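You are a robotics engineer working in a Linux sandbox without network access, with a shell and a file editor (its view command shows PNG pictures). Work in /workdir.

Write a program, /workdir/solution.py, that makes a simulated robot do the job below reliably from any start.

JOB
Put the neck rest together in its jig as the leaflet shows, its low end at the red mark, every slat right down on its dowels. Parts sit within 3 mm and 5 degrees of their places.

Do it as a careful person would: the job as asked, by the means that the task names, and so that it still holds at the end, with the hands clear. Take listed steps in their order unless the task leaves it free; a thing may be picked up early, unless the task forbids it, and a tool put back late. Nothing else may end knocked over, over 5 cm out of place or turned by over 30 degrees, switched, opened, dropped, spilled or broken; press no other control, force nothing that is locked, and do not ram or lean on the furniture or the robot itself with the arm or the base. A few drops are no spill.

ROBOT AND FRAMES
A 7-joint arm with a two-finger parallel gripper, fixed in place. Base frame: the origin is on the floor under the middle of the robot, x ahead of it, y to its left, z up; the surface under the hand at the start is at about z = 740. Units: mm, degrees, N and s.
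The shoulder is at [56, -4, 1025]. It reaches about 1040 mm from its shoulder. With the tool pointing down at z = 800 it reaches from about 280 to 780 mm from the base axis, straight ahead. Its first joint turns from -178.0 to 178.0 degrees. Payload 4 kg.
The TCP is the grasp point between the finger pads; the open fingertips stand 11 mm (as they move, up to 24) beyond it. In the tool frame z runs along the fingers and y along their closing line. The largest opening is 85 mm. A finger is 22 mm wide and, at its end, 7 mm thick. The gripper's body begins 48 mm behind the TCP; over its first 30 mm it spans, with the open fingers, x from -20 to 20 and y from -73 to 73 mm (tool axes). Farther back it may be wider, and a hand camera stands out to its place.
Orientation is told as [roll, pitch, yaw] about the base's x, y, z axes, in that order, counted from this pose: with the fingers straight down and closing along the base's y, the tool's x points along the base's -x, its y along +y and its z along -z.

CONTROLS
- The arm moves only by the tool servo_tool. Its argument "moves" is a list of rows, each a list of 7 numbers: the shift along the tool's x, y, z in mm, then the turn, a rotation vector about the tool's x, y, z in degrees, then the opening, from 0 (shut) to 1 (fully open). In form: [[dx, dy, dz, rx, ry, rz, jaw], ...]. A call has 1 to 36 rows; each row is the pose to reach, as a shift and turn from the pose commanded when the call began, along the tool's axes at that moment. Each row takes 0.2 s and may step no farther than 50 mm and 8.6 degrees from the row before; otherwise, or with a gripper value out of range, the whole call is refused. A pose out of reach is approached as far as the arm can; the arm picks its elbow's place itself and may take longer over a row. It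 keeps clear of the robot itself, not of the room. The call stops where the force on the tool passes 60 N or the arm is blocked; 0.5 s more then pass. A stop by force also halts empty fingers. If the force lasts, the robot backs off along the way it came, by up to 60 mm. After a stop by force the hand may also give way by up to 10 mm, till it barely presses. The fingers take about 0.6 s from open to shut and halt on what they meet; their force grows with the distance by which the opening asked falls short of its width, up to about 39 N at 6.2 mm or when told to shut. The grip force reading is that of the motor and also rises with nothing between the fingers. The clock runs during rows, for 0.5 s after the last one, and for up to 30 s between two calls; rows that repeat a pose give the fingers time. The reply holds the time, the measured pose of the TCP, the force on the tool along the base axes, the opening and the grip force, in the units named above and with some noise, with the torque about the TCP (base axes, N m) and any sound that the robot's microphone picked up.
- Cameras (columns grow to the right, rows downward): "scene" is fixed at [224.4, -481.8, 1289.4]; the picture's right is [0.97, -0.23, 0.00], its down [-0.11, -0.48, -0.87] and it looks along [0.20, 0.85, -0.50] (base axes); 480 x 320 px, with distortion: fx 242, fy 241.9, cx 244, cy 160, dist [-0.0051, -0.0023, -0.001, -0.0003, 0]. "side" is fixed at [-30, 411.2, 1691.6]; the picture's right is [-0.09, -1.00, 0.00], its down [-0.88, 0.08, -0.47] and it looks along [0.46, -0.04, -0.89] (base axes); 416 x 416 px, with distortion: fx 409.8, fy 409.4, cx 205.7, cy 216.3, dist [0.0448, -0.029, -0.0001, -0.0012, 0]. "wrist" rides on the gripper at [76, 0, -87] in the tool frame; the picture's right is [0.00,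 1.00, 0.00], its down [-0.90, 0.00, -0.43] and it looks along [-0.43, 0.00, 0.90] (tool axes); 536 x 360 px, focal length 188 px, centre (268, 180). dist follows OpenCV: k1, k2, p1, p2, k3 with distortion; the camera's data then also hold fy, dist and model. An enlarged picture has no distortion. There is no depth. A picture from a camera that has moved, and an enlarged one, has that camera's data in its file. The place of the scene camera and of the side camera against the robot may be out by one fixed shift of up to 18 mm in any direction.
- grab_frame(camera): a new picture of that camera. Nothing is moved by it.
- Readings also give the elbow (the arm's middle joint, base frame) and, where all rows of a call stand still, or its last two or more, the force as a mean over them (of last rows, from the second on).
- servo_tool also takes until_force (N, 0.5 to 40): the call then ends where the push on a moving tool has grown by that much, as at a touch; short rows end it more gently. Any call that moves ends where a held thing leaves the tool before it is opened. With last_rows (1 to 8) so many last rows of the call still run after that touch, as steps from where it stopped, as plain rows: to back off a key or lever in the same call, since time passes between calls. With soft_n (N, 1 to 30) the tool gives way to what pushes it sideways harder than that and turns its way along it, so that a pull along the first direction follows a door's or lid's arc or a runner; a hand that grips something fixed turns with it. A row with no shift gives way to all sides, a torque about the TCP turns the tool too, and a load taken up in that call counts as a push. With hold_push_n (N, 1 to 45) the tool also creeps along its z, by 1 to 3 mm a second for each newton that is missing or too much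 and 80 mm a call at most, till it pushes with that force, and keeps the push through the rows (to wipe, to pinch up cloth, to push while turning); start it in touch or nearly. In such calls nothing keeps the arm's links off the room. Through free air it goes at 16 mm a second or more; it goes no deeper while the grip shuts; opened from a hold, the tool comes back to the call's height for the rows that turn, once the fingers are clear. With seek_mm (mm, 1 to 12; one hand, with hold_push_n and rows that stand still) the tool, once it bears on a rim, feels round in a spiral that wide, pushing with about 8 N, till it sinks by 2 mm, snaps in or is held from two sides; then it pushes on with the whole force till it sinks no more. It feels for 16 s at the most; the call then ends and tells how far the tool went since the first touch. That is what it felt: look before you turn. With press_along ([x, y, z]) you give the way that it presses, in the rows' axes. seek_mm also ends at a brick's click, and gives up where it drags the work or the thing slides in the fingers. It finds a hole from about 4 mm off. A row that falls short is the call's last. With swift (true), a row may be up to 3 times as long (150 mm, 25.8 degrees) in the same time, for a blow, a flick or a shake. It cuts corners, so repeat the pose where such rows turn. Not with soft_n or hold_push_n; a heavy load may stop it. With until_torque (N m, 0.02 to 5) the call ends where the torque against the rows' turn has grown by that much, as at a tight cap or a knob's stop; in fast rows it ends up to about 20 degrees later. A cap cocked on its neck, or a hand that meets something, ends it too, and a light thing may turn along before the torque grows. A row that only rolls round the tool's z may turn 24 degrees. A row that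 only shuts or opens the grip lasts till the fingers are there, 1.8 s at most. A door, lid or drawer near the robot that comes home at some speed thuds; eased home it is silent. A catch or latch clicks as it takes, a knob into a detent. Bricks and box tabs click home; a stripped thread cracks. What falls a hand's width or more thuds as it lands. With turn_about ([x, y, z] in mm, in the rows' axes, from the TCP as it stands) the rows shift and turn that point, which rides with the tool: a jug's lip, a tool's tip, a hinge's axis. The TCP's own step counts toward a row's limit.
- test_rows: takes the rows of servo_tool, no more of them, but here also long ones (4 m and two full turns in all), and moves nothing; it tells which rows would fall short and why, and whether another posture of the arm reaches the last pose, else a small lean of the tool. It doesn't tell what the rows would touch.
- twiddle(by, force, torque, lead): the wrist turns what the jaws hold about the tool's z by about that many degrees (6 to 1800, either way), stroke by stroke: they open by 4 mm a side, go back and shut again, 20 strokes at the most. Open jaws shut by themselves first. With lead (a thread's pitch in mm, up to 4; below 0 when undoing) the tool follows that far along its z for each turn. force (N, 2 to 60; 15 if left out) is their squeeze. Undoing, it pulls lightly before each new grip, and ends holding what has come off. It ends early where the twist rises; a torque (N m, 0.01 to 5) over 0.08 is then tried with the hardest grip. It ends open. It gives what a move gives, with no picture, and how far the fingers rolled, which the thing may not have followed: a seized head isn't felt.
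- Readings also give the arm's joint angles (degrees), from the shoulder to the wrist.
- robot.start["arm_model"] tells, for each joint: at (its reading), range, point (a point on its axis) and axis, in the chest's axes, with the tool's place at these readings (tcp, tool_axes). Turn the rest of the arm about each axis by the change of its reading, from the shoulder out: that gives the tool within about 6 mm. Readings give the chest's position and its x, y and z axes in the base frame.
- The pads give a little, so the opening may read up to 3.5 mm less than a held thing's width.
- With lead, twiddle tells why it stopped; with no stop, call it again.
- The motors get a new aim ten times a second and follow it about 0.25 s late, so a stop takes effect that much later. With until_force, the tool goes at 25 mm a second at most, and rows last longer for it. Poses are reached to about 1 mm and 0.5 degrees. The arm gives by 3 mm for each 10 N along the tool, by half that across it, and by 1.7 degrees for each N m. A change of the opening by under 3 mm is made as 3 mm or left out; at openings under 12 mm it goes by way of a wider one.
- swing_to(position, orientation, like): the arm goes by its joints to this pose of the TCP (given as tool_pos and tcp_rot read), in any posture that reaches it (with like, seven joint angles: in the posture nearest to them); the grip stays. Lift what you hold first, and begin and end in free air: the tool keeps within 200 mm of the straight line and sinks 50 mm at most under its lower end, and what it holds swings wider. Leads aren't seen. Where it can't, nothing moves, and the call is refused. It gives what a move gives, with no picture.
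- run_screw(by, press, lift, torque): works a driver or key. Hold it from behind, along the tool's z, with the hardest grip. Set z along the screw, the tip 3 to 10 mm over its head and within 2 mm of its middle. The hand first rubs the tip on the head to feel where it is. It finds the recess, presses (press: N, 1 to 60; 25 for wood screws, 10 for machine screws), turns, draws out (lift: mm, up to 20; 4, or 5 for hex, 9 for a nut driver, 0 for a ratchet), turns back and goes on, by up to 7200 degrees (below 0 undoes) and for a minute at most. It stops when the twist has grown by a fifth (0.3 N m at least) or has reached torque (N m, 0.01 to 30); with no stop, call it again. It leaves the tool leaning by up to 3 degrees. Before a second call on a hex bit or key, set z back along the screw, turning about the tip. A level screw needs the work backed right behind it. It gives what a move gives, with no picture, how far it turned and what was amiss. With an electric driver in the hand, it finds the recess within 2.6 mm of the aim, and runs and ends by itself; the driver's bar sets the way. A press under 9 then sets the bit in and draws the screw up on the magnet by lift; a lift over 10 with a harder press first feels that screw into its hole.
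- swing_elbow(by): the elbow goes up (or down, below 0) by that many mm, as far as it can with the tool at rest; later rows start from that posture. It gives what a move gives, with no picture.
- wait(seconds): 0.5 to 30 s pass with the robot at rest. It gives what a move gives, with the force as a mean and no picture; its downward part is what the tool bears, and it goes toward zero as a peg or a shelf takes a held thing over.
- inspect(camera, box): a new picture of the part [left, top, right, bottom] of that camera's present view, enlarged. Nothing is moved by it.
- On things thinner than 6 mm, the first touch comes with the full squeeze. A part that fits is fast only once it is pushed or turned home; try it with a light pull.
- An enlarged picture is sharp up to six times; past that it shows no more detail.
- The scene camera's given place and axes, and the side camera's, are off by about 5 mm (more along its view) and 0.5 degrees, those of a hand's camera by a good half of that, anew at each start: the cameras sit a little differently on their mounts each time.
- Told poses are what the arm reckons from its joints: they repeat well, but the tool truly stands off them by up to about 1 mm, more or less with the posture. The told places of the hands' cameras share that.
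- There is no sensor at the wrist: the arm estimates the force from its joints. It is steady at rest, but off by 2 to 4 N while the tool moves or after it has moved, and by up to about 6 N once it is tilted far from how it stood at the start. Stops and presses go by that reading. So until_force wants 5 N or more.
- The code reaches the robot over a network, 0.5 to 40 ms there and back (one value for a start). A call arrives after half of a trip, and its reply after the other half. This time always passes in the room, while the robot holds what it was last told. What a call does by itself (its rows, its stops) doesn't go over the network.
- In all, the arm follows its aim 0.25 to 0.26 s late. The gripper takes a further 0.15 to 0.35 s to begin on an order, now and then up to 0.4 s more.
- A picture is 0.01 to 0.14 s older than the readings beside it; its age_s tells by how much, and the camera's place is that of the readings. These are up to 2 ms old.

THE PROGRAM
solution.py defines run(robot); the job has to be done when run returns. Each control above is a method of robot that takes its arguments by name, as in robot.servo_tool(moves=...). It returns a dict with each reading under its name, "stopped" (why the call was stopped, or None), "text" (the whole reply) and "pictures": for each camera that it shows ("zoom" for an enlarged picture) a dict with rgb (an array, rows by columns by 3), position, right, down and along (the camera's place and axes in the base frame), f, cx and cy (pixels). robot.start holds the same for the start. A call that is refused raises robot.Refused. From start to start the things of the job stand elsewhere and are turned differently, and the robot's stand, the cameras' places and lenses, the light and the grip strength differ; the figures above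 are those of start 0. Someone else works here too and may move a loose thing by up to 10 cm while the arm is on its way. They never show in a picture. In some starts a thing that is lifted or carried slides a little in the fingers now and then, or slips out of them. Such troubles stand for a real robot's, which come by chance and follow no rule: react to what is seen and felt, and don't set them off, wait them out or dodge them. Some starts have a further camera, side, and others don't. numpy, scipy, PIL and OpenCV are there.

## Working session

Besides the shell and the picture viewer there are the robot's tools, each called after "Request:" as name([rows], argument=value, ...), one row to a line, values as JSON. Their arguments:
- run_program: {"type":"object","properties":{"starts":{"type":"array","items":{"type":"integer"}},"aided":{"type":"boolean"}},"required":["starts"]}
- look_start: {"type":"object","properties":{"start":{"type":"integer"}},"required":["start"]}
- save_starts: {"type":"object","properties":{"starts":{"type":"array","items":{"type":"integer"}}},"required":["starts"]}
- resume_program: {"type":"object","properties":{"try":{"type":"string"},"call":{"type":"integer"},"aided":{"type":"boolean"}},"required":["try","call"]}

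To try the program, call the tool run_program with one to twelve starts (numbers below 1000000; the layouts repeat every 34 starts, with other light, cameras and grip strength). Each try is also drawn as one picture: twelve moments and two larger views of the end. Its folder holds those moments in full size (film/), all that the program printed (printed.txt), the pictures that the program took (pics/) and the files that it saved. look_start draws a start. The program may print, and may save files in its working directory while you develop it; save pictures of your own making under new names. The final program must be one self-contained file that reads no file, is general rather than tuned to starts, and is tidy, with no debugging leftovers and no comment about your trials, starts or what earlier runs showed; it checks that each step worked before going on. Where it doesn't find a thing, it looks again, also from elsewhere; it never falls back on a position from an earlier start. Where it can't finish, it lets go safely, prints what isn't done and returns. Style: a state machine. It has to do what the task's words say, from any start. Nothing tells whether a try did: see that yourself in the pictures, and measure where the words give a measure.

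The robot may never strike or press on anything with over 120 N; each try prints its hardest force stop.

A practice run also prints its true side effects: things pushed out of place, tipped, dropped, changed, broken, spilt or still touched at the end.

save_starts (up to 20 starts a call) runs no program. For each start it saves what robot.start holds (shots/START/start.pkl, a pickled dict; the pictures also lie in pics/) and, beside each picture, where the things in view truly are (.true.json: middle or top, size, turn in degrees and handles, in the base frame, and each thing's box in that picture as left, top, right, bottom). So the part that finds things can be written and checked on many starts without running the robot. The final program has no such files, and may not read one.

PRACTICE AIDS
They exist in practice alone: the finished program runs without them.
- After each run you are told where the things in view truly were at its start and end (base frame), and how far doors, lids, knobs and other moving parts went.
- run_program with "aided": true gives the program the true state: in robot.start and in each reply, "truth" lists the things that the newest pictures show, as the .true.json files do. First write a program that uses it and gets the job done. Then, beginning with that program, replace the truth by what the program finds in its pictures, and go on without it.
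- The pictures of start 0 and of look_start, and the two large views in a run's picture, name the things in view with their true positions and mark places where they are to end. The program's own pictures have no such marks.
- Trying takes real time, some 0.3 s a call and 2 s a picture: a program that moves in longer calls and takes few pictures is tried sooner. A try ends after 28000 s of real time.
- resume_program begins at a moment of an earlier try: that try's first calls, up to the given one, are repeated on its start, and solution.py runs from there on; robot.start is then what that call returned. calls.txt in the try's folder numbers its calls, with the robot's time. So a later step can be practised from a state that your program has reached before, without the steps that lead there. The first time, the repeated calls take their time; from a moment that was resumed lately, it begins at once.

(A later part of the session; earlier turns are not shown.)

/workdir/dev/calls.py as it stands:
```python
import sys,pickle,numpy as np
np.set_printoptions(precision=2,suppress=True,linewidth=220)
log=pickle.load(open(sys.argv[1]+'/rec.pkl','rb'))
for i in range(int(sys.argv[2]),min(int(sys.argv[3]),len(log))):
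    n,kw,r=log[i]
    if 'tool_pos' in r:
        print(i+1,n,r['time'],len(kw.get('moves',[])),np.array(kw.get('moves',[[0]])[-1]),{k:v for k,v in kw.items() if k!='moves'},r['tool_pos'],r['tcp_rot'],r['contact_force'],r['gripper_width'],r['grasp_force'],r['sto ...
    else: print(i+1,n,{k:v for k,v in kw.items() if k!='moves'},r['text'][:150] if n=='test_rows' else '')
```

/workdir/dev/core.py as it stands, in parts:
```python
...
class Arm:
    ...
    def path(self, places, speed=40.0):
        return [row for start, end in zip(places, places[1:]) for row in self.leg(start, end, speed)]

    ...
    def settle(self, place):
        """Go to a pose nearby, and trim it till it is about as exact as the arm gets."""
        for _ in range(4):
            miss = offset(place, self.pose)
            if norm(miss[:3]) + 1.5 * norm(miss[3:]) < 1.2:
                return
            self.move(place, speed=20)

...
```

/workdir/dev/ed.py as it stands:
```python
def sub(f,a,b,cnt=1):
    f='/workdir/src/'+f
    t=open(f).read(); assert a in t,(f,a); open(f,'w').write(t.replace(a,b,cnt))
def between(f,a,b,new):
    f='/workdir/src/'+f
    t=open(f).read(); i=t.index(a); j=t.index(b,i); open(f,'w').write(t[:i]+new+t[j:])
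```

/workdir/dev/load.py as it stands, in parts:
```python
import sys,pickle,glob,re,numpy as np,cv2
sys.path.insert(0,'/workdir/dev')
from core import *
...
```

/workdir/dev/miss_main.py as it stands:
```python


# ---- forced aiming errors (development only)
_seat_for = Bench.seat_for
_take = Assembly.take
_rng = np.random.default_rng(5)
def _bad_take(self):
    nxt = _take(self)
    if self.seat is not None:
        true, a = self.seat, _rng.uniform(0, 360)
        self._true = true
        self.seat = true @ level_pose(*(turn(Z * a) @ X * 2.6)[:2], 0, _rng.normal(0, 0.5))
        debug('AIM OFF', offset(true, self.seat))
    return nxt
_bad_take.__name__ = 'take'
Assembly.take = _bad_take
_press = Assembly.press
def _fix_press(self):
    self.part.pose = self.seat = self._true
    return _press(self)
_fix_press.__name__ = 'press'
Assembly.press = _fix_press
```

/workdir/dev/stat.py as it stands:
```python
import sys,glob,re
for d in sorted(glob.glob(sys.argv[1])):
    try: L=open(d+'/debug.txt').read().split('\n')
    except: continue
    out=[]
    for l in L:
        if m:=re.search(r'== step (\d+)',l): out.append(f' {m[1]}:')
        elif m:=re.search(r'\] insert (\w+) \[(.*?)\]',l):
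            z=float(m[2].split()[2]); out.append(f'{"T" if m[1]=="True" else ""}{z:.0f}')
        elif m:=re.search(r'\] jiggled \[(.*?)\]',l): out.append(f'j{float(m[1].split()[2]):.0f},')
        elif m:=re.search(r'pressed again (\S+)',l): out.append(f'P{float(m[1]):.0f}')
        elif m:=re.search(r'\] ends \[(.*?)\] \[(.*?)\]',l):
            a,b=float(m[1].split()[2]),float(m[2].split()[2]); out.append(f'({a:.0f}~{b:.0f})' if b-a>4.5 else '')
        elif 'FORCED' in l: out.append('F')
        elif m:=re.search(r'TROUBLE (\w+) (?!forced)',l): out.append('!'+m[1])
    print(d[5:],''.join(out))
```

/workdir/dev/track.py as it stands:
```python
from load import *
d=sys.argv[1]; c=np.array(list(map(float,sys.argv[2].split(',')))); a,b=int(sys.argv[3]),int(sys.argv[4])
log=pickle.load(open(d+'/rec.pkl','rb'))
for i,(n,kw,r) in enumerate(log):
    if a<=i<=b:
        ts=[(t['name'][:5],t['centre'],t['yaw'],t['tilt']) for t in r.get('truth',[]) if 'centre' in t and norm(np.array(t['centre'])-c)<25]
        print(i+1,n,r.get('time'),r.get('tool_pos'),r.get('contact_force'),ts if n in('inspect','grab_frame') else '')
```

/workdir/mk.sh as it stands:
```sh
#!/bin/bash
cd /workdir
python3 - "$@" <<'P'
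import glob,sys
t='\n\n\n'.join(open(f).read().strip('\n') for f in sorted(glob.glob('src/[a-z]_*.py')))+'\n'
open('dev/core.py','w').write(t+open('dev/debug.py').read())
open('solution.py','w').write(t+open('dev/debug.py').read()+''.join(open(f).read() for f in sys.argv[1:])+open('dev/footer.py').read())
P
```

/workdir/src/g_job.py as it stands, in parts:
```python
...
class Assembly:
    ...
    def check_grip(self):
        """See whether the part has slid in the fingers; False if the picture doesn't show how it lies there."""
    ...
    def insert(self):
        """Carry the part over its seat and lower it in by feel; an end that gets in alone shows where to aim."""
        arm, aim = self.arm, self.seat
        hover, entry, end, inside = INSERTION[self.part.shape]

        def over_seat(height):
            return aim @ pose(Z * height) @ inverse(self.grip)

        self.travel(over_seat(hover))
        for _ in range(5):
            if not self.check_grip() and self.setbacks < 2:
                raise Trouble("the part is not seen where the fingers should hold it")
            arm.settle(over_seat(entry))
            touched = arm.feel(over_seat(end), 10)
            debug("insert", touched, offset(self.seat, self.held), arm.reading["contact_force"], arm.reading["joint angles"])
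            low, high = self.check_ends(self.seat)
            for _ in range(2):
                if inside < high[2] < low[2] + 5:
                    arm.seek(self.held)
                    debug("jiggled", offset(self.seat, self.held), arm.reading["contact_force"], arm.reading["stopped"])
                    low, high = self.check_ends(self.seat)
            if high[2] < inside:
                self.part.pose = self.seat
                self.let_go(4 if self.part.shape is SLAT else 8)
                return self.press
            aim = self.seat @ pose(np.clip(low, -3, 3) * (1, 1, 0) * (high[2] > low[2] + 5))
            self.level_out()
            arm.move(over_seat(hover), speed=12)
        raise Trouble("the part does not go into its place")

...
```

```bash
cd /workdir; python3 dev/stat.py 'runs/028*' | cut -c1-1200; for s in 5 27; do grep -E "== step|AIM|\] insert|ends|jiggled|in hand|TROUBLE" runs/028_start$s/debug.txt | grep -B28 "TROUBLE insert" | cut -c1-170; echo; done
```

```text
028_start10  0:T8j8,j8,T7j-2, 1:T3(0~6)T3(-0~6)T4(1~6)T5(1~9)T3(-5~12)!insert 1:T3(0~6)T3(0~6)T3(0~6)T3(-5~11)T3(-4~9)!insert 1:!insert 1:T5(-2~12)T5(-1~11)T5(-1~10)T4(-2~10)T4(-2~9)!insert 1:T10j-0, 2:T24(20~27)-0 3:T27j13,j-0, 4:7(4~11) 5:T10(7~13)10(7~13)10(7~13)T10j-3, 6:T14j7,(-2~15)8 7:!insert 7:T15j7,(0~14)9(4~14)9(4~14)9(6~13)8(3~13)!insert 7:T15j7, 8:T15j1, 9:T15j0,(-4~5) 10:8
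028_start27  0:T8j-1, 1:3(-1~7)1 2:T13j-1, 3:T13j-1, 4:T14j-0, 5:T14j7,(1~14)8 6:T13(10~17)9(4~14)9(5~14)10(6~13)10(6~13)!insert 6:T14j6,(3~10) 7:T14j7,(0~14)7 8:T14j7,(1~14)7 9:T14j-0, 10:T15j0,
028_start5  0:T9(6~13)T9j-1, 1:T4j-1, 2:T13j-0, 3:T14j-0, 4:T15j-0, 5:T15j7,(3~10) 6:T15j8,(2~15)10(5~15)9(5~14)9(5~14)9(5~13)!insert 6:T15j6, 7:8 8:T15j5,(0~10) 9:T15j0, 10:9(3~15)8(3~14)7
[141] jiggled [-2.76 -2.06 -0.14 -0.84  0.65 -1.01] [0.8, 0.3, 0.0] stopped in row 6: it sank and bears again, or is held from two sides; the commanded pose is now the me
[142] ends [-2.67 -3.83 -0.43] [-2.64 -0.3   0.11] -0.49 0.75
[150] == step 5 dark [ 436.93 -514.15  739.49] roll -0.0 hand [ 7.26 -0.   27.75] [-0.31  0.   -0.95] 39.0 2.84 True 0 0
[159] AIM OFF [-1.5  -2.13  0.    0.    0.   -0.62]
[161] in hand [ 0.   -0.03 -0.16] 0.66 [-0.17 -0.06 -0.15  0.01 -0.15 -0.  ] 0.67 29.1
[163] insert True [-0.73 -0.62 14.98 -0.    0.03  0.03] [0.5, 0.9, -1.1] [-77.4, 41.9, -52.2, 117.7, 19.8, 36.8, 108.6]
[164] ends [-0.71 -0.68 14.84] [-0.71 -0.56 15.11] -0.11 0.68
[165] jiggled [ 3.59  1.84  6.9  -1.09 -1.28 -0.11] [0.2, 2.1, -0.2] stopped in row 6: it sank and bears again, or is held from two sides; the commanded pose is now the m
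[166] ends [3.82 1.98 3.27] [ 3.69  1.69 10.49] -0.78 0.47
[174] == step 6 pale [ 498.7  -405.47  739.49] roll -0.0 hand [-7.26  0.   27.75] [ 0.31 -0.   -0.95] 37.0 3.73 True 0 0
[185] AIM OFF [-2.39  1.03  0.   -0.   -0.    0.8 ]
[187] in hand [ 0.    0.01 -0.05] 0.69 [-0.07 -0.03  0.23 -0.01  0.14  0.03] 0.69 29.1
[189] insert True [-0.37 -0.04 14.85  0.12 -0.2  -0.01] [0.3, 2.2, 0.0] [-50.7, 31.4, -12.3, 115.9, -28.8, 37.7, 158.0]
[190] ends [-0.38 -0.03 14.54] [-0.37 -0.05 15.15] 0.02 0.72
[191] jiggled [ 1.4   0.1   8.08 -0.24 -2.35 -0.2 ] [1.0, 1.7, -1.8] stopped in row 6: it sank and bears again, or is held from two sides; the commanded pose is now the m
[192] ends [1.94 0.42 1.51] [ 1.51 -0.23 14.8 ] -1.46 0.67
[195] in hand [-0.    0.12 -0.4 ] 0.58 [-0.06  0.    0.3  -0.02  0.02  0.19] 0.62 28.9
[197] insert False [ 1.63  0.02  9.85 -0.16 -0.6  -0.08] [-0.4, 1.4, 3.2] [-50.7, 31.6, -13.2, 117.0, -28.8, 35.2, 157.6]
[198] ends [2.18 0.15 5.38] [ 1.98 -0.1  14.51] -2.02 0.73
[201] in hand [ 0.    0.05 -0.16] 0.38 [ 0.02 -0.03  0.72 -0.04 -0.55  0.27] 0.6 28.9
[204] insert False [ 1.99  0.08  9.38  0.08 -0.55  0.25] [-1.5, 0.0, 3.9] [-48.8, 30.3, -12.8, 118.6, -27.9, 32.1, 155.2]
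[205] ends [ 2.53 -0.36  4.97] [ 2.32  0.51 13.98] -2.03 0.79
[208] in hand [-0.   -0.07  0.25] 0.57 [-0.11  0.03  0.32 -0.03 -0.86  0.05] 0.76 28.9
[211] insert False [ 2.1  -0.29  9.18 -0.12 -0.4  -0.18] [0.2, 0.7, 3.7] [-46.7, 28.8, -12.4, 120.8, -27.3, 28.2, 152.6]
[212] ends [2.68 0.01 4.65] [ 2.46 -0.59 13.9 ] -2.26 0.79
[215] in hand [-0.01 -0.26  0.91] 0.73 [-0.1   0.01  0.23 -0.01 -1.08 -0.14] 0.79 28.9
[217] insert False [ 2.43 -0.28  9.2  -0.22 -0.53  0.02] [-1.2, 0.4, 4.2] [-44.1, 27.7, -10.7, 122.2, -27.7, 25.9, 152.1]
[218] ends [ 2.9  -0.33  5.13] [ 2.73 -0.22 13.41] -1.85 0.81
[220] TROUBLE insert the part does not go into its place time: 392.1 | tool_pos: [421.7, -152.9, 855.4] | tcp_rot: [15.6, 6.2, -86.7] | contact_force: [1.1, 3.3, 0.3] | m

[138] ends [-1.25 -1.52 -0.22] [-1.25 -3.3  -0.16] 0.25 0.73
[146] == step 5 dark [692.48 185.09 740.1 ] roll 0.0 hand [-7.26  0.   27.75] [ 0.31 -0.   -0.95] 39.0 1.83 True 0 0
[154] AIM OFF [-1.5  -2.13  0.   -0.   -0.   -0.62]
[156] in hand [-0.    0.02 -0.09] 0.64 [ 0.06  0.04 -0.09 -0.    0.09 -0.01] 0.64 28.7
[158] insert True [ 0.58 -0.12 14.18  0.15  0.08 -0.01] [-1.7, 0.1, -0.7] [32.1, 37.6, -16.2, 103.9, -16.7, 30.8, 105.2]
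[159] ends [ 0.58 -0.13 14.02] [ 0.57 -0.1  14.34] 0.01 0.64
[160] jiggled [ 2.66  3.39  7.27 -0.48  1.35 -0.48] [-1.8, -0.4, 1.1] stopped in row 6: it sank and bears again, or is held from two sides; the commanded pose is now the 
[161] ends [1.93 2.52 0.69] [ 2.34  4.26 13.62] 2.35 0.41
[164] in hand [-0.    0.08 -0.44] 0.55 [ 1.15  0.66 -3.5  -0.   -1.17 -0.21] 0.66 28.7
[166] insert False [ 2.4   2.06  7.63  0.03 -0.05  0.3 ] [-1.6, 2.9, 0.0] [29.5, 38.6, -18.9, 104.1, -16.2, 30.2, 106.2]
[167] ends [2.39 1.54 7.51] [2.42 2.59 7.76] -0.02 0.66
[174] == step 6 pale [557.48 282.05 740.1 ] roll 0.0 hand [-7.26  0.   27.75] [ 0.31 -0.   -0.95] 39.0 2.59 True 0 0
[184] AIM OFF [-2.39  1.03  0.    0.    0.    0.8 ]
[186] in hand [ 0.    0.03 -0.1 ] 0.76 [ 0.05  0.02  0.02 -0.01  0.12  0.01] 0.76 28.7
[188] insert True [ 1.74 -0.51 13.42 -0.14 -0.21  0.16] [-3.7, 0.7, -2.4] [27.2, 39.4, -24.0, 102.7, -7.8, 25.2, 100.8]
[189] ends [ 2.19 -0.79  9.97] [ 2.07 -0.22 17.09] -1.83 0.74
[192] in hand [ 0.    0.12 -0.4 ] 0.64 [ 0.04  0.03  0.19 -0.02 -0.    0.17] 0.75 28.7
[194] insert False [ 2.63 -0.89  8.89  0.22 -0.45 -0.18] [-2.5, -0.2, 2.0] [29.8, 39.3, -21.9, 102.4, -6.6, 25.0, 98.1]
[195] ends [ 3.23 -0.57  4.22] [ 3.01 -1.22 13.86] -2.31 0.8
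[198] in hand [ 0.01  0.14 -0.5 ] 0.64 [-0.08  0.08  0.15 -0.02 -0.25  0.17] 0.79 28.7
[200] insert False [ 3.24 -0.64  9.25  0.06 -0.7   0.2 ] [-0.6, -2.9, 5.2] [33.0, 38.3, -19.4, 102.7, -5.0, 24.7, 95.5]
[201] ends [ 3.67 -0.98  5.2 ] [ 3.51 -0.29 13.51] -1.69 0.78
[204] in hand [ 0.    0.   -0.01] 0.45 [-0.06  0.02  0.53 -0.04 -0.87  0.18] 0.79 28.7
[206] insert False [ 3.07 -1.33  9.78 -0.25 -0.3  -0.14] [0.1, -1.5, 3.0] [37.5, 37.2, -15.5, 103.0, -2.9, 24.1, 91.0]
[207] ends [ 3.47 -1.1   6.44] [ 3.35 -1.57 13.32] -1.67 0.82
[210] in hand [-0.   -0.08  0.28] 0.68 [-0.07  0.04  0.26 -0.02 -0.87  0.01] 0.8 28.7
[213] insert False [ 3.26 -1.11  9.65 -0.48 -0.5   0.02] [-3.0, -1.2, 1.8] [41.3, 36.5, -12.3, 103.2, -0.9, 24.0, 87.4]
[214] ends [ 3.63 -1.15  6.06] [ 3.53 -1.05 13.43] -1.62 0.82
[216] TROUBLE insert the part does not go into its place time: 374.1 | tool_pos: [372.6, 436.2, 855.0] | tcp_rot: [16.0, 6.3, -42.6] | contact_force: [-1.3, 0.5, -1.3] | 
```

```bash
cd /workdir; cat > /tmp/e.py <<'E'
import sys; sys.path.insert(0,'/workdir/dev')
from ed import *
sub('g_job.py','''            for _ in range(2):
                if inside < high[2] < low[2] + 5:''','''            for slant in (15, 5):
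                if inside < high[2] < low[2] + slant:''')
sub('g_job.py','for _ in range(5):\n            if not self.check_grip()','for _ in range(4):\n            if not self.check_grip()')
sub('g_job.py','np.clip(low, -3, 3)','np.clip(low, -2.5, 2.5)')
E
python3 /tmp/e.py; ./mk.sh dev/miss_main.py; grep -E "== step|AIM|\] insert|ends|jiggled|in hand|TROUBLE" runs/028_start10/debug.txt | sed -n 1,32p | cut -c1-170
```

```text
[30] == step 0 stretcher [416.69  27.24 739.01] roll 0.0 hand [ 0.84 -0.   32.48] [-0.03  0.   -1.  ] 26.0 5.31 True 0 0
[38] AIM OFF [ 0.88 -2.45  0.    0.    0.   -0.66]
[40] in hand [-0.01 -0.   -2.21] 0.39 [ 0.01 -0.07 -1.36  0.04 -0.71  0.02] 0.41 16.0
[45] insert True [-1.05  0.32  7.67 -0.16  0.03  0.36] [0.0, 2.2, 0.6] [7.6, 48.4, 39.6, 94.2, -35.9, 50.0, -45.0]
[46] ends [-0.94 -0.31  7.05] [-0.92  0.94  8.28] -0.38 0.44
[47] jiggled [-6.01 -5.88  7.76 -0.47 -0.34 -3.53] [0.7, -0.5, 7.0] None
[48] ends [-5.89  0.28  7.47] [ -6.24 -12.03   8.05] 0.19 0.4
[49] jiggled [-11.6   -5.38   7.77  -0.47  -0.03  -7.83] [3.9, 5.1, 6.8] None
[50] ends [-10.64   8.24   7.42] [-12.48 -19.     8.11] -0.13 0.35
[52] in hand [-0.    0.01  0.81] 0.38 [-0.25 -0.01  0.28  0.   -0.2  -0.08] 0.37 16.0
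[54] insert True [ 0.26 -0.07  7.16 -0.16 -0.8   0.16] [-0.2, 2.3, 1.4] [6.5, 48.0, 37.9, 93.9, -34.8, 49.8, -46.1]
[55] ends [ 0.23 -0.34  5.91] [0.24 0.21 8.4 ] 0.08 0.41
[56] jiggled [ 0.43  2.33 -2.33 -0.16 -0.11  0.86] [2.1, 2.8, 1.9] stopped in row 6: it sank and bears again, or is held from two sides; the commanded pose is now the mea
[57] ends [ 0.46  0.83 -2.68] [ 0.46  3.83 -1.99] -0.08 0.45
[65] == step 1 stretcher [484.69  76.01 739.01] roll 0.0 hand [ 0.84 -0.   32.48] [-0.03  0.   -1.  ] 26.0 4.54 True 0 0
[73] AIM OFF [-2.59 -0.25  0.    0.   -0.    0.21]
[75] in hand [ 0.   -0.   -1.86] 0.32 [-0.39  0.11 -2.72 -0.06 -0.5  -0.07] 0.35 16.0
[77] insert True [-0.03 -1.11  3.08 -0.26  0.43 -0.09] [0.9, -0.5, 3.8] [-12.2, 33.1, 13.2, 120.7, -11.1, 26.0, -56.8]
[78] ends [-0.47 -1.29  0.06] [-0.38 -0.94  6.14] 1.31 0.4
[81] in hand [ 0.02 -0.01  0.82] 0.42 [-0.14  0.08  0.19 -0.03  0.07 -0.09] 0.4 16.0
[83] insert True [-1.43 -0.78  3.17  0.14  0.74 -0.01] [0.3, 0.8, 2.0] [-13.6, 33.4, 12.6, 119.8, -11.7, 27.5, -55.5]
[84] ends [-1.82 -0.78 -0.09] [-1.71 -0.77  6.47] 1.14 0.42
[87] in hand [-0.02  0.02 -0.25] 0.41 [-0.24  0.13 -0.88 -0.05  0.35 -0.07] 0.43 16.0
[89] insert True [-2.17 -0.94  3.56  0.04  0.38 -0.1 ] [0.2, 1.4, 3.3] [-15.9, 33.5, 11.3, 119.1, -12.9, 28.6, -53.3]
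[90] ends [-2.56 -1.12  0.86] [-2.48 -0.76  6.3 ] 1.18 0.45
[93] in hand [0.11 0.06 0.11] 0.44 [-0.09  0.16 -0.72 -0.05  0.37 -0.08] 0.45 16.0
[95] insert True [-2.07 -1.36  4.96 -0.16 -0.04 -0.01] [0.7, 1.4, 1.6] [-18.2, 33.5, 10.0, 118.4, -14.0, 29.8, -51.2]
[96] ends [-2.92 -1.38  0.62] [-2.73 -1.33  9.38] 2.55 0.45
[99] in hand [ 0.    0.03 -3.13] 0.34 [-0.33  0.15 -2.19 -0.07  0.9   0.01] 0.38 16.0
[102] insert True [-3.63 -1.44  3.37  0.14  0.61  0.21] [-0.7, 2.7, -1.0] [-20.4, 33.8, 8.9, 117.1, -14.9, 32.1, -49.0]
[103] ends [-5.39 -1.07 -4.67] [-4.71 -1.83 11.6 ] 4.05 0.55
[105] TROUBLE insert the part does not go into its place time: 204.9 | tool_pos: [405.3, -157.3, 818.3] | tcp_rot: [0.0, -8.0, 89.7] | contact_force: [0.5, 1.4, 0.2] | me
```

Request:
run_program(starts=[5,27,10], aided=true)

```text
start 5: the program ran to its end; ended at 686 s after 354 calls; force stops 0; side effects: none; picture: runs/029_start5/film.png
truly, at the start (base frame, mm): notched stretcher middle [430.0, 16.0, 754.0], turned 0.0 degrees; notched stretcher middle [435.0, 69.0, 754.0], turned -1.0 degrees; dowelled cheek middle [425.0, 240.0, 793.0], turned -88.0 degrees; dowelled cheek middle [461.0, 314.0, 793.0], turned -84.0 degrees; pale drilled slat middle [429.0, -333.0, 747.0], turned -4.0 degrees; dark drilled slat middle [437.0, -515.0, 747.0], turned 178.0 degrees; pale drilled slat middle [499.0, -406.0, 747.0], turned 2.0 degrees; pale drilled slat middle [470.0, -458.0, 747.0], turned 0.0 degrees; pale drilled slat middle [457.0, 128.0, 747.0], turned -2.0 degrees; dark drilled slat middle [470.0, 191.0, 747.0], turned 0.0 degrees; pale drilled slat middle [433.0, -628.0, 747.0], turned 20.0 degrees; leaflet middle [812.0, -44.0, 873.0], turned -88.0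 degrees
truly, at the end (base frame, mm): notched stretcher middle [545.0, -150.0, 766.0], turned -90.0 degrees; notched stretcher middle [405.0, -150.0, 766.0], turned -90.0 degrees; dowelled cheek middle [474.0, -50.0, 805.0], turned -90.0 degrees; dowelled cheek middle [474.0, -250.0, 805.0], turned -90.0 degrees; pale drilled slat middle [358.0, -150.0, 793.0], turned -90.0 degrees; dark drilled slat middle [397.0, -150.0, 798.0], turned -90.0 degrees; pale drilled slat middle [435.0, -150.0, 807.0], turned 90.0 degrees; pale drilled slat middle [472.0, -150.0, 820.0], turned 90.0 degrees; pale drilled slat middle [509.0, -150.0, 835.0], turned 90.0 degrees; dark drilled slat middle [548.0, -150.0, 847.0], turned -90.0 degrees; pale drilled slat middle [590.0, -150.0, 851.0], turned -90.0 degrees
In state 'press': the part is not right down in its place

start 27: the program ran to its end; ended at 631 s after 320 calls; force stops 0; side effects: none; picture: runs/029_start27/film.png
truly, at the start (base frame, mm): notched stretcher middle [254.0, 601.0, 754.0], turned 46.0 degrees; notched stretcher middle [227.0, 628.0, 754.0], turned 43.0 degrees; dowelled cheek middle [134.0, 777.0, 793.0], turned -47.0 degrees; dowelled cheek middle [49.0, 813.0, 793.0], turned -39.0 degrees; pale drilled slat middle [527.0, 339.0, 747.0], turned 41.0 degrees; dark drilled slat middle [693.0, 187.0, 747.0], turned 42.0 degrees; pale drilled slat middle [558.0, 284.0, 747.0], turned 47.0 degrees; pale drilled slat middle [626.0, 253.0, 747.0], turned 43.0 degrees; pale drilled slat middle [190.0, 661.0, 747.0], turned 48.0 degrees; dark drilled slat middle [161.0, 728.0, 747.0], turned 41.0 degrees; pale drilled slat middle [736.0, 142.0, 747.0], turned 46.0 degrees
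truly, at the end (base frame, mm): notched stretcher middle [456.0, 527.0, 766.0], turned 135.0 degrees; notched stretcher middle [357.0, 428.0, 766.0], turned 135.0 degrees; dowelled cheek middle [477.0, 406.0, 805.0], turned -45.0 degrees; dowelled cheek middle [335.0, 548.0, 805.0], turned -45.0 degrees; pale drilled slat middle [323.0, 395.0, 793.0], turned 135.0 degrees; dark drilled slat middle [351.0, 422.0, 798.0], turned 135.0 degrees; pale drilled slat middle [378.0, 449.0, 807.0], turned 135.0 degrees; pale drilled slat middle [404.0, 475.0, 820.0], turned 135.0 degrees; pale drilled slat middle [431.0, 501.0, 835.0], turned 135.0 degrees; dark drilled slat middle [459.0, 529.0, 847.0], turned 135.0 degrees; pale drilled slat middle [488.0, 559.0, 851.0], turned 135.0 degrees

start 10: the program ran to its end; ended at 1843 s after 618 calls; force stops 0; side effects: none; picture: runs/029_start10/film.png
truly, at the start (base frame, mm): notched stretcher middle [419.0, 29.0, 754.0], turned -3.0 degrees; notched stretcher middle [487.0, 78.0, 754.0], turned -3.0 degrees; dowelled cheek middle [470.0, 244.0, 793.0], turned -87.0 degrees; dowelled cheek middle [471.0, 338.0, 793.0], turned -98.0 degrees; pale drilled slat middle [502.0, -326.0, 747.0], turned -167.0 degrees; dark drilled slat middle [510.0, -544.0, 747.0], turned -6.0 degrees; pale drilled slat middle [534.0, -410.0, 747.0], turned 0.0 degrees; pale drilled slat middle [498.0, -457.0, 747.0], turned -1.0 degrees; pale drilled slat middle [474.0, 126.0, 747.0], turned 1.0 degrees; dark drilled slat middle [443.0, 189.0, 747.0], turned -177.0 degrees; pale drilled slat middle [433.0, -618.0, 747.0], turned 2.0 degrees
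truly, at the end (base frame, mm): notched stretcher middle [545.0, -150.0, 766.0], turned -90.0 degrees; notched stretcher middle [405.0, -150.0, 766.0], turned -90.0 degrees; dowelled cheek middle [474.0, -50.0, 805.0], turned -90.0 degrees; dowelled cheek middle [474.0, -250.0, 805.0], turned -90.0 degrees; pale drilled slat middle [358.0, -150.0, 793.0], turned -90.0 degrees; dark drilled slat middle [397.0, -150.0, 798.0], turned 90.0 degrees; pale drilled slat middle [472.0, -150.0, 820.0], turned 90.0 degrees; pale drilled slat middle [509.0, -150.0, 835.0], turned 90.0 degrees; pale drilled slat middle [476.0, 12.0, 747.0], turned 2.0 degrees; dark drilled slat middle [446.0, 41.0, 747.0], turned -178.0 degrees; pale drilled slat middle [435.0, -150.0, 807.0], turned 90.0 degrees
In state 'approach': the part is no longer where it was seen
In state 'insert': the part slipped out of the fingers
In state 'carry_aside': the part slipped out of the fingers
In state 'take': the part slipped out of the fingers
In state 'verify': the part is not seen in its place
In state 'choose': a dark part cannot be taken
In state 'choose': a dark part cannot be taken
In state 'choose': a dark part cannot be taken
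In state 'choose': a dark part cannot be taken
In state 'choose': a dark part cannot be taken
In state 'choose': a dark part cannot be taken
In state 'choose': a dark part cannot be taken
In state 'choose': a dark part cannot be taken
In state 'choose': a dark part cannot be taken
In state 'choose': a dark part cannot be taken
In state 'choose': a dark part cannot be taken
In state 'choose': a dark part cannot be taken
In state 'choose': a dark part cannot be taken
In state 'choose': a dark part cannot be taken
In state 'choose': a dark part cannot be taken
In state 'choose': a dark part cannot be taken
In state 'choose': a dark part cannot be taken
Not done: part 10 (dark), part 11 (pale)
```

```bash
cd /workdir; python3 dev/stat.py 'runs/029*' | cut -c1-1200
```

```text
029_start10  0:!approach 0:T10j4,(1~8)T5j0, 1:T3(-0~6)j-2, 2:-0 3:!insert 3:!carry_aside 3:!take 3: 3:T11j-2, 4:T15j0,!verify 4:T16j9,(1~18)T16j9,(1~16)9(2~16)j-0, 5:T15j7, 6:T15j7, 7:8 8:T15j8,(1~15)10(5~15)j4,!choose!choose!choose!choose!choose!choose!choose!choose!choose!choose!choose!choose!choose!choose!choose!choose!choose
029_start27  0:T9j9,j9,T9j-1, 1:T5(-0~9)j-1, 2:T12j-1, 3:T13j14,j-1, 4:T14j0, 5:T15j6,(3~10) 6:T15j7,(1~14)8(3~13)j7,(2~12)8 7:T14j7,(4~10) 8:T14j3,(-0~6) 9:T13j-0, 10:T14j-0,
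029_start5  0:T10j-1,(-3~2) 1:T4j-1, 2:T13j-0, 3:T14j-0, 4:T14j0, 5:T15j8,(4~12)7P9!press 5:T13j6,(-1~14)8(4~15)j-2,(-4~1) 6:T15j7, 7:T15j6,(3~9) 8:T14j6,(1~11) 9:T15j0, 10:T15j8,(2~15)7
```

```bash
cd /workdir; grep -n -E "== step|TROUBLE|put down|survey" runs/029_start10/debug.txt | cut -c1-260 | head -40
```

```text
5:[30] survey [('pale', [-3.0, 274.0, -12.0]), ('dark', [-33.0, 337.0, -12.0]), ('stretcher', [-58.0, 177.0, -12.0]), ('stretcher', [10.0, 226.0, -12.0]), ('cheek', [-5.0, 487.0, -12.0]), ('cheek', [-6.0, 393.0, -12.0]), ('dark', [37.0, -392.0, -12.0]), ('pale
6:[30] == step 0 stretcher [416.68  27.16 739.02] roll 0.0 hand [ 0.84 -0.   32.48] [-0.03  0.   -1.  ] 26.0 5.31 True 0 0
10:[34] TROUBLE approach the part is no longer where it was seen time: 83.4 | tool_pos: [417.0, 28.1, 803.9] | tcp_rot: [0.2, 1.9, 176.8] | contact_force: [-0.4, 2.4, -0.8] | mean force: [-0.39, 2.3, -0.79] | moment: [-0.4, -0.03, -0.03] | gripper_width: 26.0 
22:[42] survey [('pale', [-3.0, 274.0, -12.0]), ('dark', [-33.0, 338.0, -12.0]), ('stretcher', [10.0, 227.0, -12.0]), ('cheek', [-5.0, 487.0, -12.0]), ('cheek', [-6.0, 393.0, -12.0]), ('dark', [37.0, -392.0, -12.0]), ('pale', [24.0, -306.0, -12.0]), ('pale', [
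23:[42] == step 0 stretcher [472.63   8.15 739.02] roll 0.0 hand [ 0.84 -0.   40.48] [-0.03  0.   -1.  ] 24.0 8.16 True 0 0
50:[78] == step 1 stretcher [485.26  76.54 739.02] roll 0.0 hand [ 0.84 -0.   32.48] [-0.03  0.   -1.  ] 26.0 4.54 True 0 0
69:[102] == step 2 cheek [470.67 336.86 739.02] roll 0.0 hand [17.6   0.   59.22] [ 0.31 -0.   -0.95] 30.0 1.37 True 0 0
85:[120] == step 3 cheek [469.96 243.18 739.02] roll -0.0 hand [20.84  0.   58.54] [ 0.17 -0.   -0.98] 30.0 2.28 True 0 0
97:[130] TROUBLE insert the part slipped out of the fingers time: 285.1 | tool_pos: [494.4, -49.7, 856.2] | tcp_rot: [0.2, 9.7, 179.2] | contact_force: [-0.2, 1.1, 0.9] | mean force: [-0.58, 5.23, 1.07] | moment: [-0.13, 0.06, 0.0] | gripper_width: 0.0 | grasp
152:[170] survey [('dark', [37.0, -392.0, -12.0]), ('pale', [24.0, -306.0, -12.0]), ('pale', [60.0, -258.0, -12.0]), ('pale', [-40.0, -466.0, -12.0]), ('pale', [28.0, -175.0, -12.0]), ('cheek', [8.0, 178.0, 13.0]), ('dark', [-29.0, 189.0, -12.0])] ['pale']
153:[170] == step 3 cheek [482.57  28.27 764.14] roll 63.78 hand [-7.58 18.36 80.9 ] [ 0.14 -0.93 -0.35] 18.0 17.33 False 90 0
162:[179] put down at [-27.  40.  28.] 0.0 -0.0
163:[180] TROUBLE carry_aside the part slipped out of the fingers time: 530.6 | tool_pos: [471.3, -46.8, 868.5] | tcp_rot: [15.7, -13.1, -108.7] | contact_force: [0.5, 2.7, -1.0] | moment: [-0.47, -0.1, -0.06] | gripper_width: 0.0 | grasp_force: 29.2 | joint a
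200:[219] survey [('dark', [37.0, -392.0, -12.0]), ('pale', [24.0, -306.0, -12.0]), ('pale', [60.0, -258.0, -12.0]), ('pale', [-40.0, -466.0, -12.0]), ('pale', [28.0, -175.0, -12.0]), ('dark', [-29.0, 190.0, -12.0]), ('cheek', [-1.0, 191.0, 14.0])] ['pale']
201:[219] == step 3 cheek [474.08  40.58 765.06] roll 71.26 hand [29.51 18.36 95.88] [ 0.14 -0.93 -0.35] 18.0 16.96 False 90 0
210:[228] TROUBLE take the part slipped out of the fingers time: 781.6 | tool_pos: [521.3, -35.0, 829.5] | tcp_rot: [7.4, 4.8, -98.8] | contact_force: [0.6, 1.4, -1.3] | moment: [-0.2, 0.01, -0.13] | gripper_width: 0.0 | grasp_force: 29.0 | joint angles: [-16.
248:[267] survey [('dark', [37.0, -392.0, -12.0]), ('pale', [24.0, -306.0, -12.0]), ('pale', [60.0, -258.0, -12.0]), ('pale', [-40.0, -466.0, -12.0]), ('pale', [28.0, -175.0, -12.0]), ('dark', [-29.0, 190.0, -12.0]), ('cheek', [-4.0, 197.0, 12.0])] ['pale']
249:[267] == step 3 cheek [471.01  47.03 763.21] roll 83.25 hand [-7.58 18.36 80.9 ] [ 0.14 -0.93 -0.35] 18.0 16.62 False 90 0
258:[276] put down at [-27.  -0.  28.] 0.0 -0.0
277:[294] survey [('dark', [37.0, -392.0, -12.0]), ('pale', [24.0, -306.0, -12.0]), ('pale', [60.0, -258.0, -12.0]), ('pale', [-40.0, -466.0, -12.0]), ('pale', [26.0, -177.0, -12.0]), ('dark', [-30.0, 191.0, -12.0]), ('cheek', [-31.0, -7.0, 32.0]), ('pale', [-
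278:[294] == step 3 cheek [ 443.21 -157.04  782.71] roll 0.19 hand [20.84  0.   58.54] [ 0.17 -0.   -0.98] 30.0 1.93 True 0 0
297:[314] == step 4 pale [ 499.53 -326.77  739.02] roll 0.0 hand [-7.26  0.   27.75] [ 0.31 -0.   -0.95] 39.0 2.37 True 0 0
319:[339] TROUBLE verify the part is not seen in its place time: 1203.8 | tool_pos: [408.5, -87.5, 989.2] | tcp_rot: [14.6, 7.7, 91.7] | contact_force: [2.1, -0.3, 0.6] | mean force: [1.79, -0.18, 0.45] | moment: [0.01, 0.19, -0.13] | gripper_width: 40.0 | gra
327:[346] survey [('dark', [37.0, -392.0, -12.0]), ('pale', [24.0, -306.0, -12.0]), ('pale', [60.0, -258.0, -12.0]), ('pale', [-40.0, -466.0, -12.0]), ('dark', [-30.0, 190.0, -12.0]), ('pale', [-0.0, 161.0, -12.0]), ('pale', [-117.0, -1.0, 36.0])] []
328:[346] == step 4 pale [ 357.23 -150.53  786.78] roll 6.62 hand [ 7.26 -0.   27.75] [-0.31  0.   -0.95] 39.0 3.62 True 0 0
364:[390] == step 5 dark [ 508.93 -542.23  739.02] roll 0.0 hand [ 7.26 -0.   27.75] [-0.31  0.   -0.95] 39.0 2.73 True 0 0
385:[414] == step 6 pale [ 431.81 -615.94  739.02] roll 0.0 hand [-7.26  0.   27.75] [ 0.31 -0.   -0.95] 39.0 3.0 True 0 0
404:[436] == step 7 pale [ 532.66 -408.52  739.02] roll -0.0 hand [-7.26  0.   27.75] [ 0.31 -0.   -0.95] 35.0 4.67 True 0 0
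423:[458] == step 8 pale [ 496.93 -455.96  739.02] roll 0.0 hand [ 7.26 -0.   27.75] [-0.31  0.   -0.95] 39.0 2.71 True 0 0
450:[490] TROUBLE choose a dark part cannot be taken time: 1503.2 | tool_pos: [517.1, -238.3, 1027.3] | tcp_rot: [0.3, 15.1, -84.6] | contact_force: [-0.1, 2.9, 1.3] | mean force: [-0.27, 2.56, 0.94] | moment: [-0.53, -0.1, -0.01] | gripper_width: 40.0 | grasp
458:[498] survey [('dark', [-30.0, 191.0, -12.0]), ('pale', [-0.0, 161.0, -12.0])] []
459:[498] TROUBLE choose a dark part cannot be taken time: 1524.3 | tool_pos: [393.5, -263.3, 1036.1] | tcp_rot: [-10.5, 20.3, -149.3] | contact_force: [1.7, 1.6, 2.7] | mean force: [1.81, 1.54, 2.76] | moment: [-0.31, 0.3, -0.04] | gripper_width: 40.0 | grasp
468:[505] survey [('dark', [-29.0, 192.0, -12.0]), ('pale', [-0.0, 161.0, -12.0])] []
469:[505] TROUBLE choose a dark part cannot be taken time: 1544.0 | tool_pos: [362.2, -270.4, 1022.3] | tcp_rot: [-0.2, 28.1, -132.8] | contact_force: [-0.9, 2.4, 2.1] | mean force: [-0.83, 2.44, 2.26] | moment: [-0.4, 0.06, -0.28] | gripper_width: 40.0 | gras
479:[514] survey [('dark', [-30.0, 191.0, -12.0]), ('pale', [-0.0, 161.0, -12.0])] []
480:[514] TROUBLE choose a dark part cannot be taken time: 1566.5 | tool_pos: [415.7, -247.6, 1047.3] | tcp_rot: [-14.0, 12.7, -161.7] | contact_force: [2.2, 2.8, 2.1] | mean force: [2.07, 2.69, 1.92] | moment: [-0.44, 0.44, -0.05] | gripper_width: 40.0 | gras
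489:[522] survey [('dark', [-30.0, 191.0, -12.0]), ('pale', [-0.0, 161.0, -12.0])] []
490:[522] TROUBLE choose a dark part cannot be taken time: 1587.2 | tool_pos: [394.7, -263.8, 1036.4] | tcp_rot: [-10.2, 20.6, -148.9] | contact_force: [1.7, 1.5, 1.5] | mean force: [1.61, 1.63, 1.6] | moment: [-0.31, 0.17, 0.03] | gripper_width: 40.0 | grasp_
499:[529] survey [('dark', [-29.0, 192.0, -12.0]), ('pale', [-0.0, 161.0, -12.0])] []
500:[529] TROUBLE choose a dark part cannot be taken time: 1607.0 | tool_pos: [362.8, -269.9, 1023.1] | tcp_rot: [0.2, 28.0, -132.6] | contact_force: [1.4, 2.9, -0.3] | mean force: [1.24, 2.33, -0.09] | moment: [-0.28, 0.06, -0.1] | gripper_width: 40.0 | grasp
```

View /workdir/runs/029_start10/film.png

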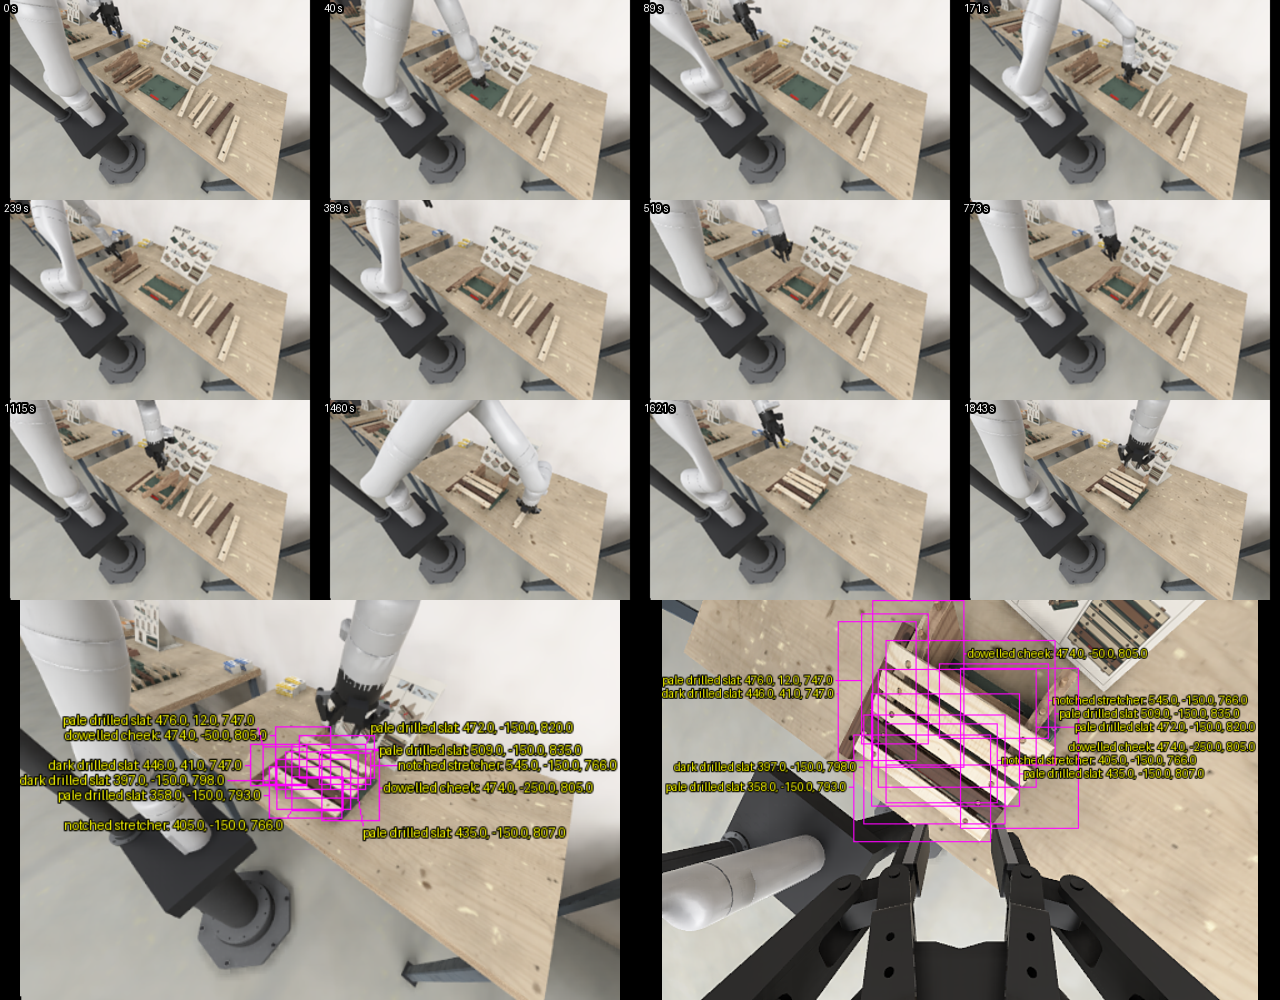

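```bash
cd /workdir; sed -n 85,152p runs/029_start10/debug.txt | grep -v -E "   flat|   confirm" | cut -c1-200; python3 dev/calls.py runs/029_start10 120 134 j; python3 dev/track.py runs/029_start10 443,189,747 118 140
```

```text
[120] == step 3 cheek [469.96 243.18 739.02] roll -0.0 hand [20.84  0.   58.54] [ 0.17 -0.   -0.98] 30.0 2.28 True 0 0
[121] elbow [-67.5, 23.8, -37.1, 93.2, 7.4, 62.6, 29.5] [-61.6, 22.2, -28.2, 93.4, 2.8, 62.4, 33.7]
[121] route 5.0 0.0 18 22
[123] approach [ 0.47  0.68 -0.    0.    0.    0.15] 0.3 [14.6, 26.6, -27.6, 100.0, 23.5, 50.0, -50.5]
[125] approach [ 0.    0.21 -0.   -0.    0.    0.13] 0.29 [17.0, 34.0, -23.2, 101.3, 27.9, 41.6, -53.3]
[126] down [-0.24  0.06  0.12  0.07  0.1   0.2 ] 30.0
[127] shut 20.0 35.9 [-0.3   0.06 -0.09 -0.03  0.1   0.2 ]
[128] taken [ 0.01  0.09 -0.   -0.    0.   -0.09] 0.26
[128] HELD cheek [470.   243.95 791.98] 2.64 0.0
[128]    truth dowelled cheek in part [0.   0.05 1.02] in tool [ 0.18 -0.05 -1.01] -87.0 0
[128] slide [ 0.  0. -0.]
[129] AIM OFF [-2.18  1.41  0.    0.    0.   -0.39]
[130] TROUBLE insert the part slipped out of the fingers time: 285.1 | tool_pos: [494.4, -49.7, 856.2] | tcp_rot: [0.2, 9.7, 179.2] | contact_force: [-0.2, 1.1, 0.9] | mean force: [-0.58, 5.23, 1.07] 
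[137] in place pale [ 1.83  0.19 -0.    0.   -0.    0.98] 0.0
[137] in place pale [ 0.93  1.2   0.    0.   -0.    1.37] 0.0
[137] in place pale [-1.65 -0.79  0.    0.   -0.    1.72] 0.0
[137] in place dark [ 0.64 -0.26 -0.   -0.   -0.   -0.41] 0.0
[137] in place dark [ 0.52 -0.07 -0.   -0.   -0.   -0.29] 0.0
[137] in place dark [-0.16  0.66 -0.    0.   -0.    0.65] 0.0
[137] astray cheek [482.57  28.27 764.14] 3.35 63.78 0.27 [0.27 0.26 0.25 0.23 0.16 0.1 ]
[137] rediscover cheek [(array([501.29,  -3.6 , 780.27]), 64, 0.27)]
[137] astray pale [0.02 0.01 0.   0.   0.   0.  ]
[137] rediscover pale []
[137] astray dark [446.14  39.56 739.02] -178.31 0.0 0.31 [0.23 0.19 0.18 0.16 0.11 0.1 ]
[137] rediscover dark [(array([446.14,  39.55, 746.52]), 0, 0.31), (array([446.14,  39.56, 746.52]), 0, 0.31)]
[137] in place pale [ 1.83  0.19 -0.    0.   -0.    0.98] 0.0
[137] in place pale [ 0.93  1.2   0.    0.   -0.    1.37] 0.0
[137] in place pale [-1.65 -0.79  0.    0.   -0.    1.72] 0.0
[138] elbow [-66.6, 25.8, -39.2, 85.9, -6.5, 78.3, 77.4] [-64.7, 25.1, -36.1, 85.9, -7.9, 78.6, 78.8]
[138] route 10.0 3.0 18 26
[142] astray pale [0.06 0.04 0.04 0.03 0.02 0.02]
[142] rediscover pale []
[142] route 6.0 0.0 20 25
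[146] astray pale [0.05 0.04 0.03 0.03 0.03 0.03]
[146] rediscover pale []
[146] route 16.0 13.0 31 36
[150] elbow [24.3, 32.5, -42.8, 53.4, 34.5, 92.6, -56.9] [38.1, 28.1, -11.5, 54.0, 16.4, 88.1, -47.0]
[152] astray pale [0.03 0.02 0.01 0.   0.   0.  ]
[152] rediscover pale []
[152] route 7.0 0.0 24 28
[156] astray pale [0.03 0.03 0.02 0.02 0.01 0.01]
[156] rediscover pale []
[156] route 19.0 18.0 34 37
[160] elbow [40.6, 32.8, -51.0, 54.4, 38.1, 102.7, -78.0] [47.8, 29.1, -32.4, 54.5, 27.8, 99.0, -71.8]
[162] astray pale [0.03 0.03 0.03 0.02 0.02 0.02]
[162] rediscover pale []
[162] route 7.0 3.0 17 21
[166] astray pale [0.13 0.07 0.03 0.03 0.03 0.03]
[166] rediscover pale []
[170] astray pale [0.01 0.01 0.01 0.   0.   0.  ]
[170] rediscover pale []
[170] survey [('dark', [37.0, -392.0, -12.0]), ('pale', [24.0, -306.0, -12.0]), ('pale', [60.0, -258.0, -12.0]), ('pale', [-40.0, -466.0, -12.0]), ('pale', [28.0, -175.0, -12.0]), ('cheek', [8.0, 178.
121 swing_elbow 263.7 0 [0] {'by': 200} [425.7, -263.6, 989.6] [-3.8, 8.1, 179.0] [1.0, 2.6, 1.6] 40.0 0.0 None [-61.6, 22.2, -28.2, 93.4, 2.8, 62.4, 33.7]
122 servo_tool 270.0 26 [  24.33 -501.74  101.59   -3.26    1.79   -3.44    0.35] {} [468.5, 242.8, 927.6] [-0.1, 10.1, -177.5] [1.9, 0.5, 0.1] 30.0 0.0 None [14.6, 26.6, -27.6, 100.0, 23.5, 50.0, -50.5]
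123 inspect {'camera': 'wrist', 'box': [123, 22, 412, 216]} 
124 servo_tool 272.4 8 [11.03 -0.9  68.03 -0.09 -0.1  -0.07  0.35] {} [491.1, 245.2, 862.5] [-0.1, 10.1, -177.5] [-1.0, 1.2, 1.1] 30.0 0.1 None [17.0, 34.0, -23.2, 101.3, 27.9, 41.6, -53.3]
125 inspect {'camera': 'wrist', 'box': [113, 7, 424, 216]} 
126 servo_tool 276.6 18 [-11.28   0.25  63.95  -0.07  -0.1   -0.2    0.35] {'until_force': 9} [491.0, 245.0, 797.4] [-0.1, 10.1, -177.5] [1.7, 2.3, 0.8] 30.0 0.0 None [20.7, 40.0, -17.7, 104.6, 32.3, 31.9, -58.1]
127 servo_tool 278.3 4 [0. 0. 0. 0. 0. 0. 0.] {} [490.9, 245.0, 797.6] [0.0, 10.1, -177.5] [2.3, 2.3, 0.1] 20.0 35.9 None [20.8, 40.0, -17.7, 104.6, 32.3, 31.9, -58.1]
128 inspect {'camera': 'wrist', 'box': [105, 0, 427, 216]} 
129 servo_tool 279.9 4 [  2.81   0.   -15.75   0.     0.     0.     0.  ] {} [490.8, 245.3, 813.7] [-0.1, 10.1, -177.5] [1.8, 0.9, -1.4] 20.0 36.3 None [18.8, 38.7, -20.6, 103.9, 32.7, 34.8, -58.2]
130 servo_tool 285.1 25 [ -3.04 294.28 -43.69  -0.69   0.     3.28   0.  ] {} [494.4, -49.7, 856.2] [0.2, 9.7, 179.2] [-0.2, 1.1, 0.9] 0.0 26.9 stopped in row 25: the held thing left the tool; the commanded pose is now the measured one [-29.1, 29.7, -30.0, 113.5, 26.4, 33.1, -18.5]
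131 servo_tool 286.4 4 [  6.74   0.   -39.43   0.     0.     0.     0.  ] {} [494.3, -48.9, 896.3] [0.3, 9.8, 179.3] [-1.0, -1.0, -2.7] 0.0 27.6 None [-31.8, 25.6, -33.5, 110.6, 22.1, 39.6, -14.6]
132 servo_tool 290.7 19 [  -3.01 -135.17 -142.99  -24.28    4.87   55.62    0.47] {} [469.3, 86.4, 1035.9] [10.7, 20.7, 122.9] [-0.5, 2.2, 1.1] 40.0 0.2 None [13.2, 22.6, -20.7, 86.3, 28.2, 85.0, -97.9]
133 inspect {'camera': 'wrist', 'box': [93, 0, 415, 216]} 
134 servo_tool 295.3 20 [129.75  52.24  23.96  17.24 -18.34 -52.45   0.47] {} [490.3, -49.9, 1068.8] [-0.4, -3.7, 173.0] [1.3, 3.3, 2.1] 40.0 0.0 None [-25.3, 22.2, -27.9, 77.5, 9.3, 86.4, -9.0]
119 servo_tool 262.4 [425.6, -263.7, 989.7] [1.2, 1.5, 1.2] 
120 inspect None None None [('dark ', [443.0, 189.0, 747.0], -177.0, 0)]
121 swing_elbow 263.7 [425.7, -263.6, 989.6] [1.0, 2.6, 1.6] 
122 servo_tool 270.0 [468.5, 242.8, 927.6] [1.9, 0.5, 0.1] 
123 inspect None None None [('dark ', [443.0, 189.0, 747.0], -177.0, 0)]
124 servo_tool 272.4 [491.1, 245.2, 862.5] [-1.0, 1.2, 1.1] 
125 inspect None None None [('dark ', [443.0, 189.0, 747.0], -177.0, 0)]
126 servo_tool 276.6 [491.0, 245.0, 797.4] [1.7, 2.3, 0.8] 
127 servo_tool 278.3 [490.9, 245.0, 797.6] [2.3, 2.3, 0.1] 
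128 inspect None None None [('dark ', [443.0, 189.0, 747.0], -177.0, 0)]
129 servo_tool 279.9 [490.8, 245.3, 813.7] [1.8, 0.9, -1.4] 
130 servo_tool 285.1 [494.4, -49.7, 856.2] [-0.2, 1.1, 0.9] 
131 servo_tool 286.4 [494.3, -48.9, 896.3] [-1.0, -1.0, -2.7] 
132 servo_tool 290.7 [469.3, 86.4, 1035.9] [-0.5, 2.2, 1.1] 
133 inspect None None None []
134 servo_tool 295.3 [490.3, -49.9, 1068.8] [1.3, 3.3, 2.1] 
135 inspect None None None []
136 servo_tool 299.9 [438.6, -178.9, 1036.4] [2.7, 2.9, 2.3] 
137 inspect None None None []
138 swing_elbow 331.2 [438.6, -178.9, 1036.4] [0.8, 2.6, 2.0] 
139 servo_tool 337.9 [450.6, 309.2, 1153.6] [2.7, 1.3, 1.0] 
140 inspect None None None []
141 servo_tool 340.7 [512.0, 148.6, 1158.7] [-0.3, 3.5, 1.6] 
```

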